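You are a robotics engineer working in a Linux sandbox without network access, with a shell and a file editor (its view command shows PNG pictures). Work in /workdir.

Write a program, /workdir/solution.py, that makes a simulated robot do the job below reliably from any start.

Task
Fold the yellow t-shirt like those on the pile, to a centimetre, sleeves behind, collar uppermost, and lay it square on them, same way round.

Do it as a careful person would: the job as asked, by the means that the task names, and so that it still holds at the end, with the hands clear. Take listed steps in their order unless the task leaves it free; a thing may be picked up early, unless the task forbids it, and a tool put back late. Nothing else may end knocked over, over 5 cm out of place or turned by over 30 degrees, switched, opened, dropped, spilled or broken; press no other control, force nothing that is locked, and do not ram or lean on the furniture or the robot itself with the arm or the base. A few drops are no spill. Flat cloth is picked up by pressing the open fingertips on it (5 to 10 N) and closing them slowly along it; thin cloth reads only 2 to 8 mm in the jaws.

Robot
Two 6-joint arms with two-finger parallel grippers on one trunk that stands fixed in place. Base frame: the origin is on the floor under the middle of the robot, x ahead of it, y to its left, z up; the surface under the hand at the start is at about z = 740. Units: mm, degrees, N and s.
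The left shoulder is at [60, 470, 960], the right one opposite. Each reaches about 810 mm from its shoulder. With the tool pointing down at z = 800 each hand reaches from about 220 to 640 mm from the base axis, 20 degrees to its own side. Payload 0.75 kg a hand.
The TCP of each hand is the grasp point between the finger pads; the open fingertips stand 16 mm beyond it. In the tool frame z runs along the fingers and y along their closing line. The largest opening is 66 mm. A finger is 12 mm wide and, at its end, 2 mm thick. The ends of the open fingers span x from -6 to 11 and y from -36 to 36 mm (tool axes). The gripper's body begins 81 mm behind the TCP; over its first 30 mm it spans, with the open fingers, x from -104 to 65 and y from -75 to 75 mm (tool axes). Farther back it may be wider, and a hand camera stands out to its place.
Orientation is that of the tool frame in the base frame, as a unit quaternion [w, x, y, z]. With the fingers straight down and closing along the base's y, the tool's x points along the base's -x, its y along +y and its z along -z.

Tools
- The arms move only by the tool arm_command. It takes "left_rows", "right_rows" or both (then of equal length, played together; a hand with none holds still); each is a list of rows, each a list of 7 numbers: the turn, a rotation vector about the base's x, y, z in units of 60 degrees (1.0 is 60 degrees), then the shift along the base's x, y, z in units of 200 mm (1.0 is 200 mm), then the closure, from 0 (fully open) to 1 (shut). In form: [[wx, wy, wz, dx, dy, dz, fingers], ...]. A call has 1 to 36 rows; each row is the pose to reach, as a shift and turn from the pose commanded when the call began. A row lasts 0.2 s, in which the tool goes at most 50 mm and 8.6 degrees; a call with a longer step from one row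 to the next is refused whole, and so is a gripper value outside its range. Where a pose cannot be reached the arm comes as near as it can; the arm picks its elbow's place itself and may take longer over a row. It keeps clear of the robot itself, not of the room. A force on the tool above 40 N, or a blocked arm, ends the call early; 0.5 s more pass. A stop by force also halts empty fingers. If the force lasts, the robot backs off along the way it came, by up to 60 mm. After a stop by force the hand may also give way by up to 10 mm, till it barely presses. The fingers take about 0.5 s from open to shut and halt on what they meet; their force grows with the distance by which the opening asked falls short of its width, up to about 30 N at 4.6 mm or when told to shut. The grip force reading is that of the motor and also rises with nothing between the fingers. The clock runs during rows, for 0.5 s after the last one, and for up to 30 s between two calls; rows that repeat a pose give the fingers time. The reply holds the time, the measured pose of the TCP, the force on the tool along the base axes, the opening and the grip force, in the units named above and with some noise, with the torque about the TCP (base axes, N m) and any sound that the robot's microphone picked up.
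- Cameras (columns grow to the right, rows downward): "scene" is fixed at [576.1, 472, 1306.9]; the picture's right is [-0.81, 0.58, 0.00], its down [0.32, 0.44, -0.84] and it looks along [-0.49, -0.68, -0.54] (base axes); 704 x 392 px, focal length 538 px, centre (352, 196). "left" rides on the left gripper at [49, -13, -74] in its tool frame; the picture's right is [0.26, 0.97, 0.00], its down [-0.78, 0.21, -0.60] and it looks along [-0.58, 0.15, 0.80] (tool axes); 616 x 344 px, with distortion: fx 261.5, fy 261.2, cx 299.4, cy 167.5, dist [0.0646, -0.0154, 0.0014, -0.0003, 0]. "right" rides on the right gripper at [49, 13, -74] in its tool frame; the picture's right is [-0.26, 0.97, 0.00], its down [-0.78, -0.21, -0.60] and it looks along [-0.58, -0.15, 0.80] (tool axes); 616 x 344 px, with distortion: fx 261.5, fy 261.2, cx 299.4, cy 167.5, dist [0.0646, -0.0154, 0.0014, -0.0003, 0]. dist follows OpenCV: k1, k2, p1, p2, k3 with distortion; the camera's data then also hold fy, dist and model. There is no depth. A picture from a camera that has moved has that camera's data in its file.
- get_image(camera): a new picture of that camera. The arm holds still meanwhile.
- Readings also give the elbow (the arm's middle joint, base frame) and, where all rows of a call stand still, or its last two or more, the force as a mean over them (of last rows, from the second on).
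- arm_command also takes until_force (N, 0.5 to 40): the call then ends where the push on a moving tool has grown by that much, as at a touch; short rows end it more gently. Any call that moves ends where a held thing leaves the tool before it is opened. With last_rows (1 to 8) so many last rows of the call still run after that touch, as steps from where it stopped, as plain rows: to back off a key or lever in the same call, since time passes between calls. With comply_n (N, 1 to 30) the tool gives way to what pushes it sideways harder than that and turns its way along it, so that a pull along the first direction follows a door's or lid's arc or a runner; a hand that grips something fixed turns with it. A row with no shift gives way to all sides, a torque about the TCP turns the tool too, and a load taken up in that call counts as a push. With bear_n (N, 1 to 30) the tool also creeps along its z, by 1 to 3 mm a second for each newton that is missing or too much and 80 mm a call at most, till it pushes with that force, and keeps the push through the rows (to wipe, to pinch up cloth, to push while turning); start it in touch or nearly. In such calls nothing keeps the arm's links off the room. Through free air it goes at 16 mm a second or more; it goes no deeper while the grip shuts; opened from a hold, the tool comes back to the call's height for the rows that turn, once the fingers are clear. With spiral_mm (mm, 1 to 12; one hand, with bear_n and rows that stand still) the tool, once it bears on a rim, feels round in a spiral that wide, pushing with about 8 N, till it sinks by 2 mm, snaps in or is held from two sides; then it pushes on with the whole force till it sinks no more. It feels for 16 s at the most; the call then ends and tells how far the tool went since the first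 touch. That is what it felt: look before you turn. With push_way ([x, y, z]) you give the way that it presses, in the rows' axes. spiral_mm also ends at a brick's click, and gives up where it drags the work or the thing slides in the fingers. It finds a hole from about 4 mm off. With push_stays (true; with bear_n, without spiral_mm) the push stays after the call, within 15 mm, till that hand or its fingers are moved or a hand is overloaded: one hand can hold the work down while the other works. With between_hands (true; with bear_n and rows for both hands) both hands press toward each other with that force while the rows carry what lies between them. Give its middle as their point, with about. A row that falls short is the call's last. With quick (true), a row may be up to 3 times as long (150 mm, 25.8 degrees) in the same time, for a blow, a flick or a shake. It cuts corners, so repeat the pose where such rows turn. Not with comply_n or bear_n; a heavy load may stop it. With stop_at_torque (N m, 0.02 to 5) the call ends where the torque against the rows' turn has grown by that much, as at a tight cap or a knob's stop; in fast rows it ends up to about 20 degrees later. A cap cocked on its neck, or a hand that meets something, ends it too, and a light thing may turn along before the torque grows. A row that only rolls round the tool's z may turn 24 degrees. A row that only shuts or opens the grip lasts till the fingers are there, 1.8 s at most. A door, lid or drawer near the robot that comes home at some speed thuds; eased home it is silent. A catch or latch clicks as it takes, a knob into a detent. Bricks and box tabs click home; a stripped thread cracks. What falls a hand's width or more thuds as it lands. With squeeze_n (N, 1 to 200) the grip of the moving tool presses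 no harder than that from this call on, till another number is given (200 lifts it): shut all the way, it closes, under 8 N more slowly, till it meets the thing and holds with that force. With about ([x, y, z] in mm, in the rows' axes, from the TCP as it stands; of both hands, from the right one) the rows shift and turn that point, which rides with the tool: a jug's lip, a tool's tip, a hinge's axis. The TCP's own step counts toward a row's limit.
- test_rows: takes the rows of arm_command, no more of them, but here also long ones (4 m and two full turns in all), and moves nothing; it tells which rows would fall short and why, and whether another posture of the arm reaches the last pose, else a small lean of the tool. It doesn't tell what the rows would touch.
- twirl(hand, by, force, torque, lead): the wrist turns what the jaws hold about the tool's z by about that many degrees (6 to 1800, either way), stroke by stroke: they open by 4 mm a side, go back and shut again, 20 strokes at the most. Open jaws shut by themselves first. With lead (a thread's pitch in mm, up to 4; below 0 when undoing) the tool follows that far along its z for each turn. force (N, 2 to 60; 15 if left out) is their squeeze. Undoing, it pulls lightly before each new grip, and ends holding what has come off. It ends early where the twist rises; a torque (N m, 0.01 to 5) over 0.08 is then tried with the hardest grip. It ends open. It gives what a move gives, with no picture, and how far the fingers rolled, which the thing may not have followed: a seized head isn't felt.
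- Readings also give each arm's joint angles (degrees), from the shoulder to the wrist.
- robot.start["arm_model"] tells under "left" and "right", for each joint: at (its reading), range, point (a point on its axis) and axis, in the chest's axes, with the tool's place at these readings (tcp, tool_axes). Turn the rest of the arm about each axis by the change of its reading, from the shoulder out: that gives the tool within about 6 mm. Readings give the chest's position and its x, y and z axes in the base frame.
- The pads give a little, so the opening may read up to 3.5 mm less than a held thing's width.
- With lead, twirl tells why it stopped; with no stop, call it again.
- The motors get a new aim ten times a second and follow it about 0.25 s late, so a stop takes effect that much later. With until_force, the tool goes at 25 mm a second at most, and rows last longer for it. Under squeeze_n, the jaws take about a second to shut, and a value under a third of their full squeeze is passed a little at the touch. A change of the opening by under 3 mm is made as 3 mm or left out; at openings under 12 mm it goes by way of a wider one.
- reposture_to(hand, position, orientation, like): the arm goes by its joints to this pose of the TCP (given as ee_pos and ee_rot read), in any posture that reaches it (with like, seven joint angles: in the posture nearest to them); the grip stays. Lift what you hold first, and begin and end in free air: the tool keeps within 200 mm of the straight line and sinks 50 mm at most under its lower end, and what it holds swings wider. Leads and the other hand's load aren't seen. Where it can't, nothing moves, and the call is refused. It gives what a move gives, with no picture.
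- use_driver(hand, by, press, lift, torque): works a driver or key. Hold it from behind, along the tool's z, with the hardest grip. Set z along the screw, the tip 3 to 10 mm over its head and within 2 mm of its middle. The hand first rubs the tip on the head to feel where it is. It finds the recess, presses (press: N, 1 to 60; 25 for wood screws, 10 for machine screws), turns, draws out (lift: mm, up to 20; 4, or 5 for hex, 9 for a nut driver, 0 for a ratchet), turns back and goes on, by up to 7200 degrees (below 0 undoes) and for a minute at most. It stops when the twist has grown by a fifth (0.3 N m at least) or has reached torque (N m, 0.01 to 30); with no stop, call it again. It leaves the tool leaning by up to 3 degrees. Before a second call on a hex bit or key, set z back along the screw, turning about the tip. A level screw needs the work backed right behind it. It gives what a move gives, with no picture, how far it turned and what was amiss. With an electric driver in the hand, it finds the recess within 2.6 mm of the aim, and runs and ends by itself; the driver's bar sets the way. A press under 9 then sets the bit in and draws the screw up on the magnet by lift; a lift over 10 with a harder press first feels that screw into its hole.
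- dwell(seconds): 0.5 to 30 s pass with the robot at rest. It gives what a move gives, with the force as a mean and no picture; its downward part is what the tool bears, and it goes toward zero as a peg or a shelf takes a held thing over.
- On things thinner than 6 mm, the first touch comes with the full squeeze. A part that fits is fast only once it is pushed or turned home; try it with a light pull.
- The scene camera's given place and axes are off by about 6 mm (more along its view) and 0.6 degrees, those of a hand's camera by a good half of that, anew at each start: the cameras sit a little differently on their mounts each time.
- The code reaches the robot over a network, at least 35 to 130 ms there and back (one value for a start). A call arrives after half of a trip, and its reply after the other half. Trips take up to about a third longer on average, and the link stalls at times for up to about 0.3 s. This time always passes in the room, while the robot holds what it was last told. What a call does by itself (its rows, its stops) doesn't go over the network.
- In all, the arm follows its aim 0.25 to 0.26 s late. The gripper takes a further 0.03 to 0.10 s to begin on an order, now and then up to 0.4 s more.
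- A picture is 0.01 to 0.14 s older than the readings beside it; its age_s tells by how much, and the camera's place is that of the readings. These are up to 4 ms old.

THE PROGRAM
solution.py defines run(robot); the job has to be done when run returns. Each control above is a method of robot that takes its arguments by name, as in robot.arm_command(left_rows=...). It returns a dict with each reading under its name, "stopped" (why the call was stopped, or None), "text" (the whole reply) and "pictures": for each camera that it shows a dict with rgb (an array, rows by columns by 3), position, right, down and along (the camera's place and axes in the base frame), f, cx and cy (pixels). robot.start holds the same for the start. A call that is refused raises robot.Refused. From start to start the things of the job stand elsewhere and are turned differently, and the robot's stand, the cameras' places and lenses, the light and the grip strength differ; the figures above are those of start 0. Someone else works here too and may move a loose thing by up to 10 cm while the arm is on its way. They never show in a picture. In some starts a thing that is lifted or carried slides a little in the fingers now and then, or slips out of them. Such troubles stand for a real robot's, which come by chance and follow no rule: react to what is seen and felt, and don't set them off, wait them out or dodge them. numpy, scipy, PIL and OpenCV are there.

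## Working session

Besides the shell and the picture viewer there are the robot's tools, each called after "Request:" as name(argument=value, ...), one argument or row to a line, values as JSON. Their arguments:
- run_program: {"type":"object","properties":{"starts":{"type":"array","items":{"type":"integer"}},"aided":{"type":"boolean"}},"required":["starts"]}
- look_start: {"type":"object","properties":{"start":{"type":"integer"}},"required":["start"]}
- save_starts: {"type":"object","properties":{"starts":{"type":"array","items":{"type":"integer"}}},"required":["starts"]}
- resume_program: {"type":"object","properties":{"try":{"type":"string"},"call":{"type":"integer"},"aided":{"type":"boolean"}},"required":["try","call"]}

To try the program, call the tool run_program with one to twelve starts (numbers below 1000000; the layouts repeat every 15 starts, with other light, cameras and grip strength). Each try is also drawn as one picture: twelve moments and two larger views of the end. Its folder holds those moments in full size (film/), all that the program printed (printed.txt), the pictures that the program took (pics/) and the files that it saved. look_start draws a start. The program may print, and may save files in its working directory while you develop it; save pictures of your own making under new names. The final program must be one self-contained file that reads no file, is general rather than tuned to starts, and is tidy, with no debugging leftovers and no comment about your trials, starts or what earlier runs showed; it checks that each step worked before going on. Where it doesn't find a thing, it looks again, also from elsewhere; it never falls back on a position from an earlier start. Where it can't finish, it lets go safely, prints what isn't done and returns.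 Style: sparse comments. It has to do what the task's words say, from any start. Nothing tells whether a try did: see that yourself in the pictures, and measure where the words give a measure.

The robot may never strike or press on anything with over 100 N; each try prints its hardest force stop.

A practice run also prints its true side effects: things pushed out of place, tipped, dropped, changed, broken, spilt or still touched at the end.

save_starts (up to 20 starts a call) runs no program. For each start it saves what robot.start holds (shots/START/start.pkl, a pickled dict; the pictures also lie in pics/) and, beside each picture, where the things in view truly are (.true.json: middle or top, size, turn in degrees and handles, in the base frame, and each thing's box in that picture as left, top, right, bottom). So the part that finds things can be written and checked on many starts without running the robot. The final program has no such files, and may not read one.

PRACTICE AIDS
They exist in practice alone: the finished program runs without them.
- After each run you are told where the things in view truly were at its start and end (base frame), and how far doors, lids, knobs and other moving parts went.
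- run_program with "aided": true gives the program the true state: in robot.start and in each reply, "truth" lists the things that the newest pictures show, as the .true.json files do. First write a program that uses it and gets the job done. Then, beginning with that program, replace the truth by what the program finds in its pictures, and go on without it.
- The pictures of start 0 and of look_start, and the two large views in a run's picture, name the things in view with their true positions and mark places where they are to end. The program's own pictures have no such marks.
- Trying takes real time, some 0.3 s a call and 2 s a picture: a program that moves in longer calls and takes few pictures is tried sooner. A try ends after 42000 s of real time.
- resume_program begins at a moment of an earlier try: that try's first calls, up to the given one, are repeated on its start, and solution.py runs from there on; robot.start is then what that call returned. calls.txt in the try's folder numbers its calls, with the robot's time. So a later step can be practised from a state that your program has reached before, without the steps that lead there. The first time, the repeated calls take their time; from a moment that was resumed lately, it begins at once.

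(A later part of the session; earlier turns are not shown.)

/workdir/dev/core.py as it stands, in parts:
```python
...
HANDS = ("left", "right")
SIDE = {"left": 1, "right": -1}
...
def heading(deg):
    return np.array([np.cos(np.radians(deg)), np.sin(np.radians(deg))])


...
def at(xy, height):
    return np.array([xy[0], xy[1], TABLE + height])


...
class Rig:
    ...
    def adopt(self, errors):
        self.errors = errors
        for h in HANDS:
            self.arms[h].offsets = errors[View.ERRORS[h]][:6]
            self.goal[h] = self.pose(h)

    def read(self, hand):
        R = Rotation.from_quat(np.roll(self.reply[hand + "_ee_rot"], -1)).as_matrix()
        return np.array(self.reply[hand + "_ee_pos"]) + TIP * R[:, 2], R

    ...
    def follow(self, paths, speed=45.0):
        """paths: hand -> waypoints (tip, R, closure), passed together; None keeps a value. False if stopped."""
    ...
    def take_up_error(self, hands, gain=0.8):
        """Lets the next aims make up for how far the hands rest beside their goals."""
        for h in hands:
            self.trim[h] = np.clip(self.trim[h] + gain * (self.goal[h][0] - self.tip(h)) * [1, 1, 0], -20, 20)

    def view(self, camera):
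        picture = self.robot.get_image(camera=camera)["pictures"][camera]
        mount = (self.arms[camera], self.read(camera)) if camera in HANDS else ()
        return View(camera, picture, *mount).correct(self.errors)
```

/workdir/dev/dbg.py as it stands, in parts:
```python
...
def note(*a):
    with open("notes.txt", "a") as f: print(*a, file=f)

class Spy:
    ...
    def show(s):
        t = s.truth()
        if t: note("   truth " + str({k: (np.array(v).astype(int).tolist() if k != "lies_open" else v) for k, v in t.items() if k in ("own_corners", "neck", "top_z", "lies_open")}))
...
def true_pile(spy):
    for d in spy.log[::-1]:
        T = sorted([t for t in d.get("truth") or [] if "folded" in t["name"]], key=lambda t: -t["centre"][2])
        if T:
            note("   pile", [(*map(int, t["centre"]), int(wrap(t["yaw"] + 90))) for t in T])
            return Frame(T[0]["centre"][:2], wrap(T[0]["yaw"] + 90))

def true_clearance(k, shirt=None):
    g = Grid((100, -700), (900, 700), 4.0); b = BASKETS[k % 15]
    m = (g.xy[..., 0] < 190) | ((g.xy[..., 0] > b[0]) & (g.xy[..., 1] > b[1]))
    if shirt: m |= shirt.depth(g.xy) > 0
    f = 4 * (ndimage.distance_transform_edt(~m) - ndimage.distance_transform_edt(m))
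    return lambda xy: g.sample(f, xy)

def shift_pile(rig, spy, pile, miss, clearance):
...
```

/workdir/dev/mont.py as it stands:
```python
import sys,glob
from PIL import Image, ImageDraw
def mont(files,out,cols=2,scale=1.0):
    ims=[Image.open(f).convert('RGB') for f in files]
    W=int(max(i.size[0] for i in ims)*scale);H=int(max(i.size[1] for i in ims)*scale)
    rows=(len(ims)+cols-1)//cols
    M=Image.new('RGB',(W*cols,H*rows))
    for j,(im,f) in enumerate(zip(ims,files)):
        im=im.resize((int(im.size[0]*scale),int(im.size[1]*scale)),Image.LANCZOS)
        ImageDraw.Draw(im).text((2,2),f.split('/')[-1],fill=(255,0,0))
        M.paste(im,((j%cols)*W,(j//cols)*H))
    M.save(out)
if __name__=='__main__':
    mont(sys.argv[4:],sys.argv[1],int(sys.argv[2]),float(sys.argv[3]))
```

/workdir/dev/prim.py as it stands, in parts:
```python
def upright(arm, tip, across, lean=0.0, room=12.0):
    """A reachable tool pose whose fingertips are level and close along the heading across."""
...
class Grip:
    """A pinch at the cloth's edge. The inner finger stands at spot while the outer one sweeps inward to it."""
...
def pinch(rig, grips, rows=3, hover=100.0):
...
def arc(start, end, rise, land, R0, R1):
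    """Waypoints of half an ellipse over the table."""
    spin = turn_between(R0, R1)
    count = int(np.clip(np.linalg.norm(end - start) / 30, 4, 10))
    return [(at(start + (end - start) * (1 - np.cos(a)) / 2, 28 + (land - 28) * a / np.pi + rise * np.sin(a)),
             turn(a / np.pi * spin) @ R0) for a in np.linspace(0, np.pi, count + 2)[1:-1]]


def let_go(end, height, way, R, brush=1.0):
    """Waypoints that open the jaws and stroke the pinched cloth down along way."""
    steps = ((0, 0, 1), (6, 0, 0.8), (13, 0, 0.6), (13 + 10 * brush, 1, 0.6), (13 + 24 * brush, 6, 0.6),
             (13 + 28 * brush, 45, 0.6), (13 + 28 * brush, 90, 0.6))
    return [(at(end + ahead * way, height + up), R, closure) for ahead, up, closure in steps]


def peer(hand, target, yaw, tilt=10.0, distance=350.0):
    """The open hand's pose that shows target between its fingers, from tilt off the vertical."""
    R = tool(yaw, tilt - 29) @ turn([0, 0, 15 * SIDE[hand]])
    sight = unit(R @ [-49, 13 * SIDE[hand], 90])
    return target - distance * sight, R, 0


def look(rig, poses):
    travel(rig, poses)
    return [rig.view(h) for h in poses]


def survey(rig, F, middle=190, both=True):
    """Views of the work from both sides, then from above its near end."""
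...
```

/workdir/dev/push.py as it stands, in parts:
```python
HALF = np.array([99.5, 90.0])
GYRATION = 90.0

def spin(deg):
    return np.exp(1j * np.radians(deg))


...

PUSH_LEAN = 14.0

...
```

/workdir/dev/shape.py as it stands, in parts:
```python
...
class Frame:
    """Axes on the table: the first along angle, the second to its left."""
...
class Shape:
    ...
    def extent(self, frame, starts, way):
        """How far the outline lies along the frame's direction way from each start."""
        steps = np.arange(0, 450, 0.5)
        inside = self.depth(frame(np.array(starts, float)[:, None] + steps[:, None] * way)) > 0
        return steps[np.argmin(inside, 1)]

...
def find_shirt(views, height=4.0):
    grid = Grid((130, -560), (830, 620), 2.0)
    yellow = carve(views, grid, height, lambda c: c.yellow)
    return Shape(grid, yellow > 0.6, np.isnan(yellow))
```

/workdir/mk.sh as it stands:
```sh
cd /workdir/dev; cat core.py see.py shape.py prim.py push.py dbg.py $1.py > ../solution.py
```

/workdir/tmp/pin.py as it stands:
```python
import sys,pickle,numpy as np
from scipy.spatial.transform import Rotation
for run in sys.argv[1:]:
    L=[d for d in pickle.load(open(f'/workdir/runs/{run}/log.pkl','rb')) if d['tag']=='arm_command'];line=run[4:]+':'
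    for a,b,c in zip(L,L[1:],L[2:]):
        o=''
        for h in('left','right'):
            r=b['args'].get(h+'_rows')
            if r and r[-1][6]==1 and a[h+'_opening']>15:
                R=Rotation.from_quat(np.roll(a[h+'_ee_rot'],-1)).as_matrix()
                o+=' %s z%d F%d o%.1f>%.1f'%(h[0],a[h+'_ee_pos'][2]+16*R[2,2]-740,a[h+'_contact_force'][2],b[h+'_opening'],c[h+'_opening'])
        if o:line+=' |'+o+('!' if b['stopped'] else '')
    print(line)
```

View /workdir/tmp/a.png

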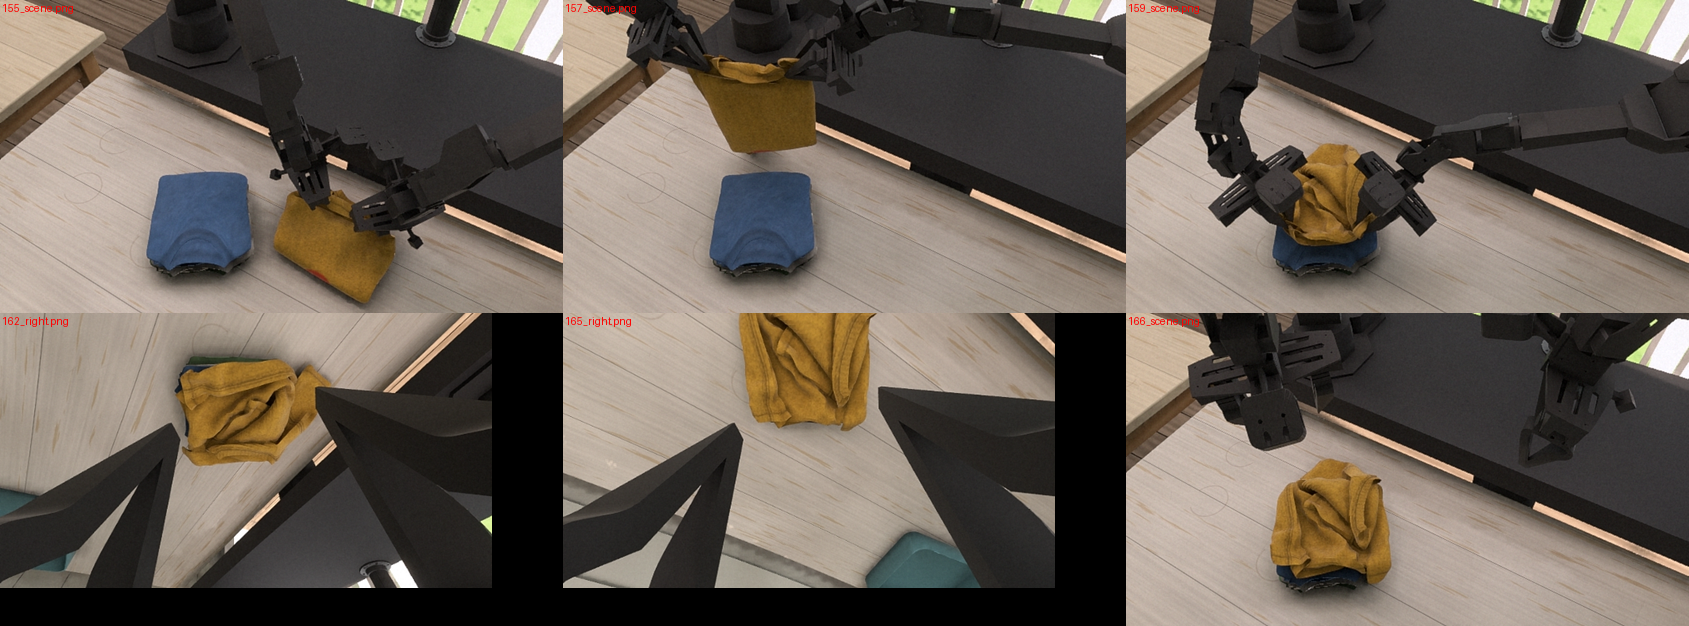

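```bash
cd /workdir; grep -n "get_image" runs/009_start26/calls.txt | sed -n 22,32p; cat > dev/e8.py <<'E'

def fold_half(rig, F, shirt, V):
    grips, ends, R1 = {}, {}, {}
    for h in HANDS:
        s = SIDE[h]; w = shirt.extent(F, [(50, 0)], [0, s])[0]
        c = np.array([V["hu"], s * (w - V["hin"])])
        grips[h] = Grip(rig.arms[h], F(c), F.angle - s * 45, 50, 10, 3)
        ends[h] = F((412 - c[0], c[1]))
        R1[h] = upright(rig.arms[h], at(ends[h], 25), F.angle + s * 45)
    if not pinch(rig, grips, 3, 120): return
    rig.follow({h: arc(g.spot, ends[h], V["rise"], 32, g.R, R1[h]) for h, g in grips.items()}, 35)
    rig.view("scene")
    rig.take_up_error(HANDS)
    rig.follow({h: let_go(ends[h], 20, heading(F.angle + SIDE[h] * 45), R1[h], 0.2) for h in HANDS})
    for h in HANDS: rig.trim[h] = np.zeros(3)

def packet_frame(shirt, F):
    """Origin in the middle of the folded end."""
    G = Frame(shirt.middle, F.angle)
    near = shirt.extent(G, [(0, w) for w in (-55, 0, 55)], [-1, 0]); far = shirt.extent(G, [(0, w) for w in (-45, 0, 45)], [1, 0])
    sides = [shirt.extent(G, [(u, 0) for u in (-70, 0, 50)], [0, s]) for s in (1, -1)]
    note("packet", G.origin, near, far, *sides)
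    return G, near, sides

def transfer(rig, F, shirt, pile, V):
    G, near, sides = packet_frame(shirt, F)
    mid = (sides[0] - sides[1]).mean() / 2; w = V["w"]
    grips = {h: Grip(rig.arms[h], G((V["deep"] - shirt.extent(G, [(0, mid + SIDE[h] * w)], [-1, 0])[0], mid + SIDE[h] * w)), G.angle, V["deep"] + 20, 22, 3) for h in HANDS}
    if not pinch(rig, grips, 3, 130): return
    rig.view("scene")
    e = V["deep"] - HALF[0]
    R1 = {h: upright(rig.arms[h], at(pile((e, SIDE[h] * w)), 80), pile.angle, 22) for h in HANDS}
    P = lambda h, u, z: at(pile((u, SIDE[h] * w)), z)
    rig.follow({h: [(at(g.spot + 15 * G.axes[0], 80),), (at(g.spot + 20 * G.axes[0], V["high"]),), (P(h, V["u1"], V["high"]), R1[h])] for h, g in grips.items()}, 30)
    rig.view("scene")
    rig.follow({h: [(P(h, e + 50, 115),), (P(h, e + 8, 61 + 24),)] for h in HANDS}, 25)
    rig.view("scene")
    rig.take_up_error(HANDS)
    rig.follow({h: let_go(pile((e, SIDE[h] * w)), 61 + 16, -pile.axes[0], R1[h], 0.2) for h in HANDS})
    for h in HANDS: rig.trim[h] = np.zeros(3)

def inspect(rig, spy, pile):
    look(rig, {"right": peer("right", at(pile.origin, 70), pile.angle + 90, 25, 280), "left": peer("left", at(pile.origin, 70), -70, 45, 400)})
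    look(rig, {"right": peer("right", at(pile.origin, 70), pile.angle, 0, 260)})
    rig.view("scene"); spy.show()

def go(rig, spy, k):
    V = dict(hu=42, hin=18, rise=100, w=66, deep=24, high=140, u1=70)
    rig.adopt(pickle.load(open("/workdir/runs/009_start26/cal.pkl", "rb")))
    F = Frame((226, 10.8), -1.1)
    shirt = find_shirt(survey(rig, F), 8); spy.show()
    fold_half(rig, F, shirt, V)
    shirt = find_shirt(survey(rig, F, 300, False), 14); spy.show()
    G = packet_frame(shirt, F)[0]
    pile = Frame((472, -287), 31)
    def load(p, t):
        rel = (complex(*G.origin) - p) / spin(t)
        return np.maximum(abs(rel.imag) - 20, 0) + np.maximum(abs(rel.real - 215) - 30, 0) + 3 * np.maximum(abs(t - G.angle) - 30, 0)
    pile = shift_pile(rig, spy, pile, load, true_clearance(k, shirt))
    note("TRANSFER")
    transfer(rig, F, shirt, pile, V)
    inspect(rig, spy, pile)
E
sh mk.sh e8; python3 -c "import solution"
```

```text
61:61 121.1 s get_image
62:62 121.2 s get_image
64:64 124.5 s get_image
65:65 124.7 s get_image
72:72 137.1 s get_image
75:75 141.7 s get_image
76:76 142.0 s get_image
78:78 145.5 s get_image
79:79 145.7 s get_image
85:85 155.1 s get_image
87:87 157.7 s get_image
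```

Request:
resume_program(
  try="009_start26",
  call=62,
  aided=true,
)

```text
start 26: the program ran to its end; ended at 224 s after 60 calls; force stops 0; side effects: tee pile was pushed out of place; picture: runs/013_start26/film.png
truly, at the start (base frame, mm): small yellow t-shirt middle [390.0, 34.0, 763.0], its own corners (two of the hem, then the upper outer ends) [[299.0, 42.0, 742.0], [348.0, -35.0, 755.0], [416.0, -67.0, 751.0], [387.0, 141.0, 741.0]], the middle of its top edge [482.0, -31.0, 754.0], 24% lying open; folded small t-shirt middle [472.0, -287.0, 791.0], turned -59.0 degrees; folded small t-shirt middle [468.0, -286.0, 770.0], turned -58.0 degrees; folded small t-shirt middle [467.0, -293.0, 750.0], turned -61.0 degrees
truly, at the end (base frame, mm): small yellow t-shirt middle [347.0, -116.0, 805.0], its own corners (two of the hem, then the upper outer ends) [[373.0, -18.0, 749.0], [425.0, -147.0, 789.0], [369.0, -161.0, 806.0], [358.0, -109.0, 806.0]], the middle of its top edge [423.0, -91.0, 759.0], 30% lying open; folded small t-shirt middle [294.0, -148.0, 791.0], turned -63.0 degrees; folded small t-shirt middle [312.0, -144.0, 770.0], turned -60.0 degrees; folded small t-shirt middle [282.0, -169.0, 750.0], turned -59.0 degrees
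real time 760
```

```bash
cd /workdir; grep -v '^\[' runs/013_start26/notes.txt | cut -c1-210; python3 tmp/pin.py 013_start26; python3 dev/mont.py tmp/a.png 3 0.8 $(ls runs/013_start26/pics/*scene.png | tail -5) $(ls runs/013_start26/pics/*right.png | tail -4)
```

```text
   truth {'top_z': 782, 'own_corners': [[610, 87, 751], [585, -59, 751], [333, -10, 777], [332, -18, 746]], 'lies_open': 0.59, 'neck': [231, 7, 742]}
   truth {'top_z': 775, 'own_corners': [[603, 90, 749], [579, -64, 748], [520, -44, 745], [526, 9, 745]], 'lies_open': 0.34, 'neck': [632, -6, 742]}
packet [525.06582145  -0.59862652] [ 89.5 110.5  91.5] [109.5  98.  105. ] [102.5 102.  105. ] [ 98.  108.5  94.5]
push right (556-341j) (490-266j) 127
   pile [(401, -238, 791, 52), (400, -243, 770, 52), (403, -252, 750, 49)]
push right (445-328j) (354-228j) 134
   pile [(355, -132, 791, 27), (357, -135, 770, 28), (357, -142, 750, 25)]
push right (415-202j) (411-189j) 118
   pile [(347, -122, 791, 32), (350, -128, 770, 32), (350, -135, 750, 30)]
push right (376-210j) (364-203j) 120
   pile [(344, -114, 791, 29), (346, -118, 770, 30), (346, -126, 750, 28)]
TRANSFER
packet [525.06582145  -0.59862652] [ 89.5 110.5  91.5] [109.5  98.  105. ] [102.5 102.  105. ] [ 98.  108.5  94.5]
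   truth {'top_z': 829, 'own_corners': [[373, -18, 749], [425, -147, 789], [369, -161, 806], [358, -109, 806]], 'lies_open': 0.3, 'neck': [423, -91, 759]}
start26: | l z2 F10 o2.4>2.2 r z4 F9 o2.9>2.4 | r z329 F-1 o0.0>0.0 | r z347 F7 o0.0>0.0 | r z356 F-3 o0.0>0.0 | r z353 F4 o0.0>0.0 | l z7 F12 o5.3>5.1 r z18 F16 o5.5>4.8
```

View /workdir/tmp/a.png

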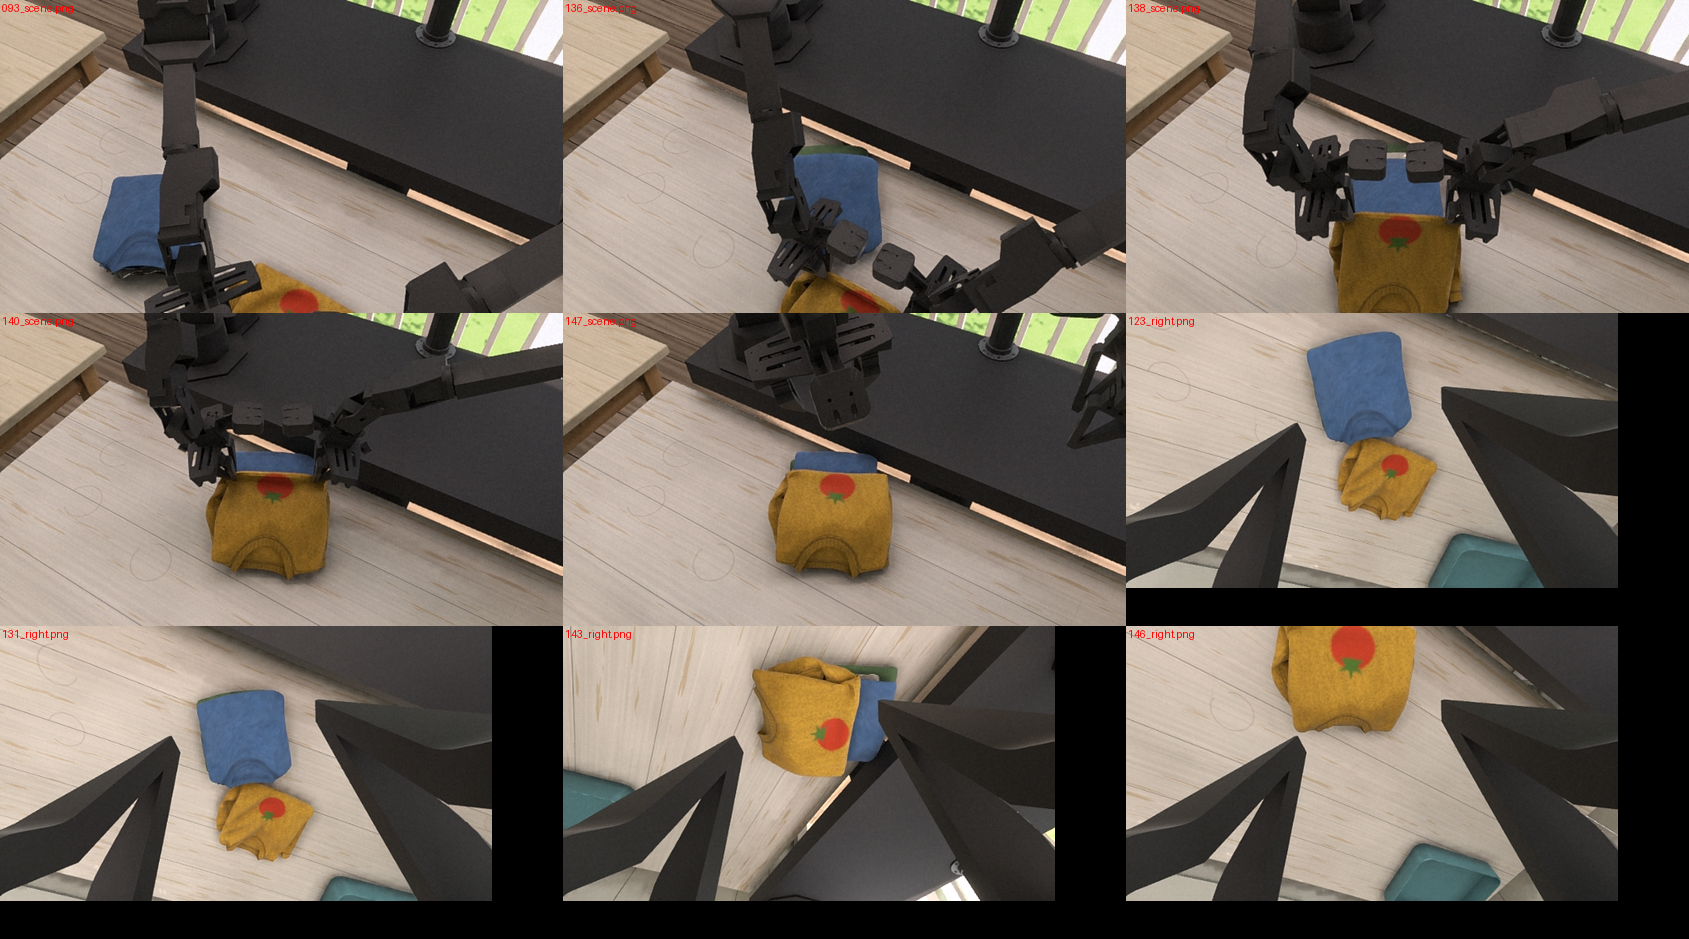

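```bash
cd /workdir; grep -n "get_image" runs/013_start26/calls.txt | sed -n 33,40p; sed -i 's/GYRATION = 90.0/GYRATION = 72.0/; s/PUSH_LEAN = 14.0/PUSH_LEAN = 21.0/' dev/push.py
python3 - <<'E'
s=open('/workdir/dev/e8.py').read()
s=s[:s.index('def go(')]+'''def loading(rig, keep_off):
    rim = np.array([a * HALF[0] + 1j * b * HALF[1] for a in (-1, -0.5, 0, 0.5, 1) for b in (-1, -0.5, 0, 0.5, 1) if 1 in (abs(a), abs(b))])
    def miss(p, t):
        p, t = np.asarray(p), np.asarray(t)
        total = 3 * np.maximum(abs(t - 8) - 22, 0)
        for h in HANDS:
            for u, most in ((100, 752), (-76, 715)):
                total = total + np.maximum(abs(p + (u + 66j * SIDE[h]) * spin(t) - complex(*rig.arms[h].shoulder[:2])) - most, 0)
        gap = abs((p[..., None] + rim * spin(t)[..., None]) - keep_off).min(-1)
        return total + np.maximum(72 - gap, 0)
    return miss

def go(rig, spy, k):
    V = dict(w=66, deep=24, high=255, u1=112)
    rig.adopt(pickle.load(open("/workdir/runs/009_start26/cal.pkl", "rb")))
    F = Frame((226, 10.8), -1.1)
    shirt = find_shirt([rig.view(h) for h in HANDS], 14); spy.show()
    G = packet_frame(shirt, F)[0]
    pile = Frame((472, -287), 31)
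    pile = shift_pile(rig, spy, pile, loading(rig, complex(*G((-125, -70)))), true_clearance(k, shirt))
    note("TRANSFER")
    transfer(rig, F, shirt, pile, V)
    inspect(rig, spy, pile); true_pile(spy)
'''
s=s.replace('''[(at(g.spot + 15 * G.axes[0], 80),), (at(g.spot + 20 * G.axes[0], V["high"]),), (P(h, V["u1"], V["high"]), R1[h])]''','''[(at(g.spot + 15 * G.axes[0], 80),), (at(g.spot + 70 * G.axes[0], 180),), (at(g.spot + 90 * G.axes[0], V["high"]),), (P(h, V["u1"], V["high"]), R1[h]), (None,)]''')
s=s.replace('''[(P(h, e + 50, 115),), (P(h, e + 8, 61 + 24),)]''','''[(P(h, V["u1"] - 12, V["high"] - 25),), (P(h, e + 40, 115),), (P(h, e + 6, 61 + 24),)]''')
open('/workdir/dev/e8.py','w').write(s)
E
sh mk.sh e8; python3 -c "import solution"
```

```text
99:99 190.2 s get_image
106:106 202.5 s get_image
111:111 210.4 s get_image
113:113 213.2 s get_image
115:115 215.7 s get_image
118:118 220.6 s get_image
119:119 220.8 s get_image
121:121 224.0 s get_image
```

```bash
cd /workdir; sed -n 68,82p runs/013_start26/calls.txt | tr '\n' ';'; sed -n 8,16p runs/013_start26/notes.txt | cut -c1-60
```

```text
68 126.1 s get_image;69 130.9 s arm_command;70 132.2 s arm_command;71 134.2 s arm_command;72 136.2 s arm_command;73 141.0 s arm_command;74 141.1 s get_image;75 143.4 s arm_command;76 146.4 s arm_command;77 146.5 s get_image;78 146.7 s get_image;79 151.1 s arm_command;80 153.6 s arm_command;81 154.9 s arm_command;82 158.2 s arm_command;[11] t=141.0 r=82 rows=20 | l [586  62 796] e[316  -3  27] F
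[13] t=143.4 r=28 rows=8 | l [609  71 823] e[17 13 21] F[ 7 
[14] t=146.4 r=6 rows=11 | l [ 537  195 1068] e[-79 129 216]
   truth {'top_z': 775, 'own_corners': [[603, 90, 749], [579
packet [525.06582145  -0.59862652] [ 89.5 110.5  91.5] [109.
push right (556-341j) (490-266j) 127
[17] t=151.1 r=9 rows=14 | l [ 339  384 1040] e[-196  189  -
[18] t=153.6 r=7 rows=9 | r [ 575 -366  875] e[  50 -179 -20
[19] t=154.9 r=3 rows=3 | r [ 574 -365  777] e[ -3  -1 -96] 
```

Request:
resume_program(
  try="013_start26",
  call=78,
  aided=true,
)

```text
start 26: the program ran to its end; ended at 284 s after 74 calls; force stops 0; side effects: tee pile was pushed out of place; picture: runs/014_start26/film.png
truly, at the start (base frame, mm): small yellow t-shirt middle [390.0, 34.0, 763.0], its own corners (two of the hem, then the upper outer ends) [[299.0, 42.0, 742.0], [348.0, -35.0, 755.0], [416.0, -67.0, 751.0], [387.0, 141.0, 741.0]], the middle of its top edge [482.0, -31.0, 754.0], 24% lying open; folded small t-shirt middle [472.0, -287.0, 791.0], turned -59.0 degrees; folded small t-shirt middle [468.0, -286.0, 770.0], turned -58.0 degrees; folded small t-shirt middle [467.0, -293.0, 750.0], turned -61.0 degrees
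truly, at the end (base frame, mm): small yellow t-shirt middle [439.0, -234.0, 817.0], its own corners (two of the hem, then the upper outer ends) [[455.0, -106.0, 763.0], [462.0, -227.0, 806.0], [458.0, -259.0, 824.0], [488.0, -178.0, 810.0]], the middle of its top edge [538.0, -220.0, 794.0], 27% lying open; folded small t-shirt middle [435.0, -243.0, 791.0], turned -66.0 degrees; folded small t-shirt middle [436.0, -241.0, 770.0], turned -65.0 degrees; folded small t-shirt middle [433.0, -241.0, 750.0], turned -67.0 degrees
real time 651
```

```bash
cd /workdir; grep -v '^\[' runs/014_start26/notes.txt | cut -c1-210; python3 dev/mont.py tmp/a.png 3 0.8 $(ls runs/014_start26/pics/*scene.png | tail -4) $(ls runs/014_start26/pics/*right.png | tail -2)
```

```text
   truth {'top_z': 775, 'own_corners': [[603, 90, 749], [579, -64, 748], [520, -44, 745], [526, 9, 745]], 'lies_open': 0.34, 'neck': [632, -6, 742]}
packet [ 5.25350789e+02 -7.73922187e-02] [ 89.5 110.5  91.5] [109.5  98.  105. ] [102.  101.5 104.5] [ 98.5 109.   94.5]
push right (499-375j) (486-371j) 119
   pile [(472, -287, 791, 31), (468, -286, 770, 32), (466, -292, 750, 29)]
push right (499-375j) (486-371j) 119
   pile [(472, -287, 791, 31), (468, -286, 770, 32), (466, -292, 750, 29)]
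push right (499-375j) (486-371j) 119
   pile [(471, -287, 791, 31), (468, -285, 770, 32), (466, -292, 750, 29)]
push right (536-353j) (475-319j) 116
   pile [(445, -243, 791, 33), (441, -243, 770, 34), (440, -249, 750, 32)]
push right (414-156j) (439-193j) 301
   pile [(464, -280, 791, 21), (462, -273, 770, 22), (459, -273, 750, 20)]
push right (537-348j) (508-314j) 112
   pile [(443, -259, 791, 25), (444, -256, 770, 25), (440, -256, 750, 23)]
push right (501-331j) (478-315j) 113
   pile [(437, -248, 791, 27), (438, -247, 770, 27), (435, -247, 750, 25)]
push right (458-338j) (432-327j) 112
   pile [(435, -243, 791, 24), (436, -241, 770, 25), (433, -241, 750, 23)]
TRANSFER
packet [ 5.25350789e+02 -7.73922187e-02] [ 89.5 110.5  91.5] [109.5  98.  105. ] [102.  101.5 104.5] [ 98.5 109.   94.5]
   truth {'top_z': 847, 'own_corners': [[455, -106, 763], [462, -227, 806], [458, -259, 824], [488, -178, 810]], 'lies_open': 0.27, 'neck': [538, -220, 794]}
   pile [(435, -243, 791, 24), (436, -241, 770, 25), (433, -241, 750, 23)]
```

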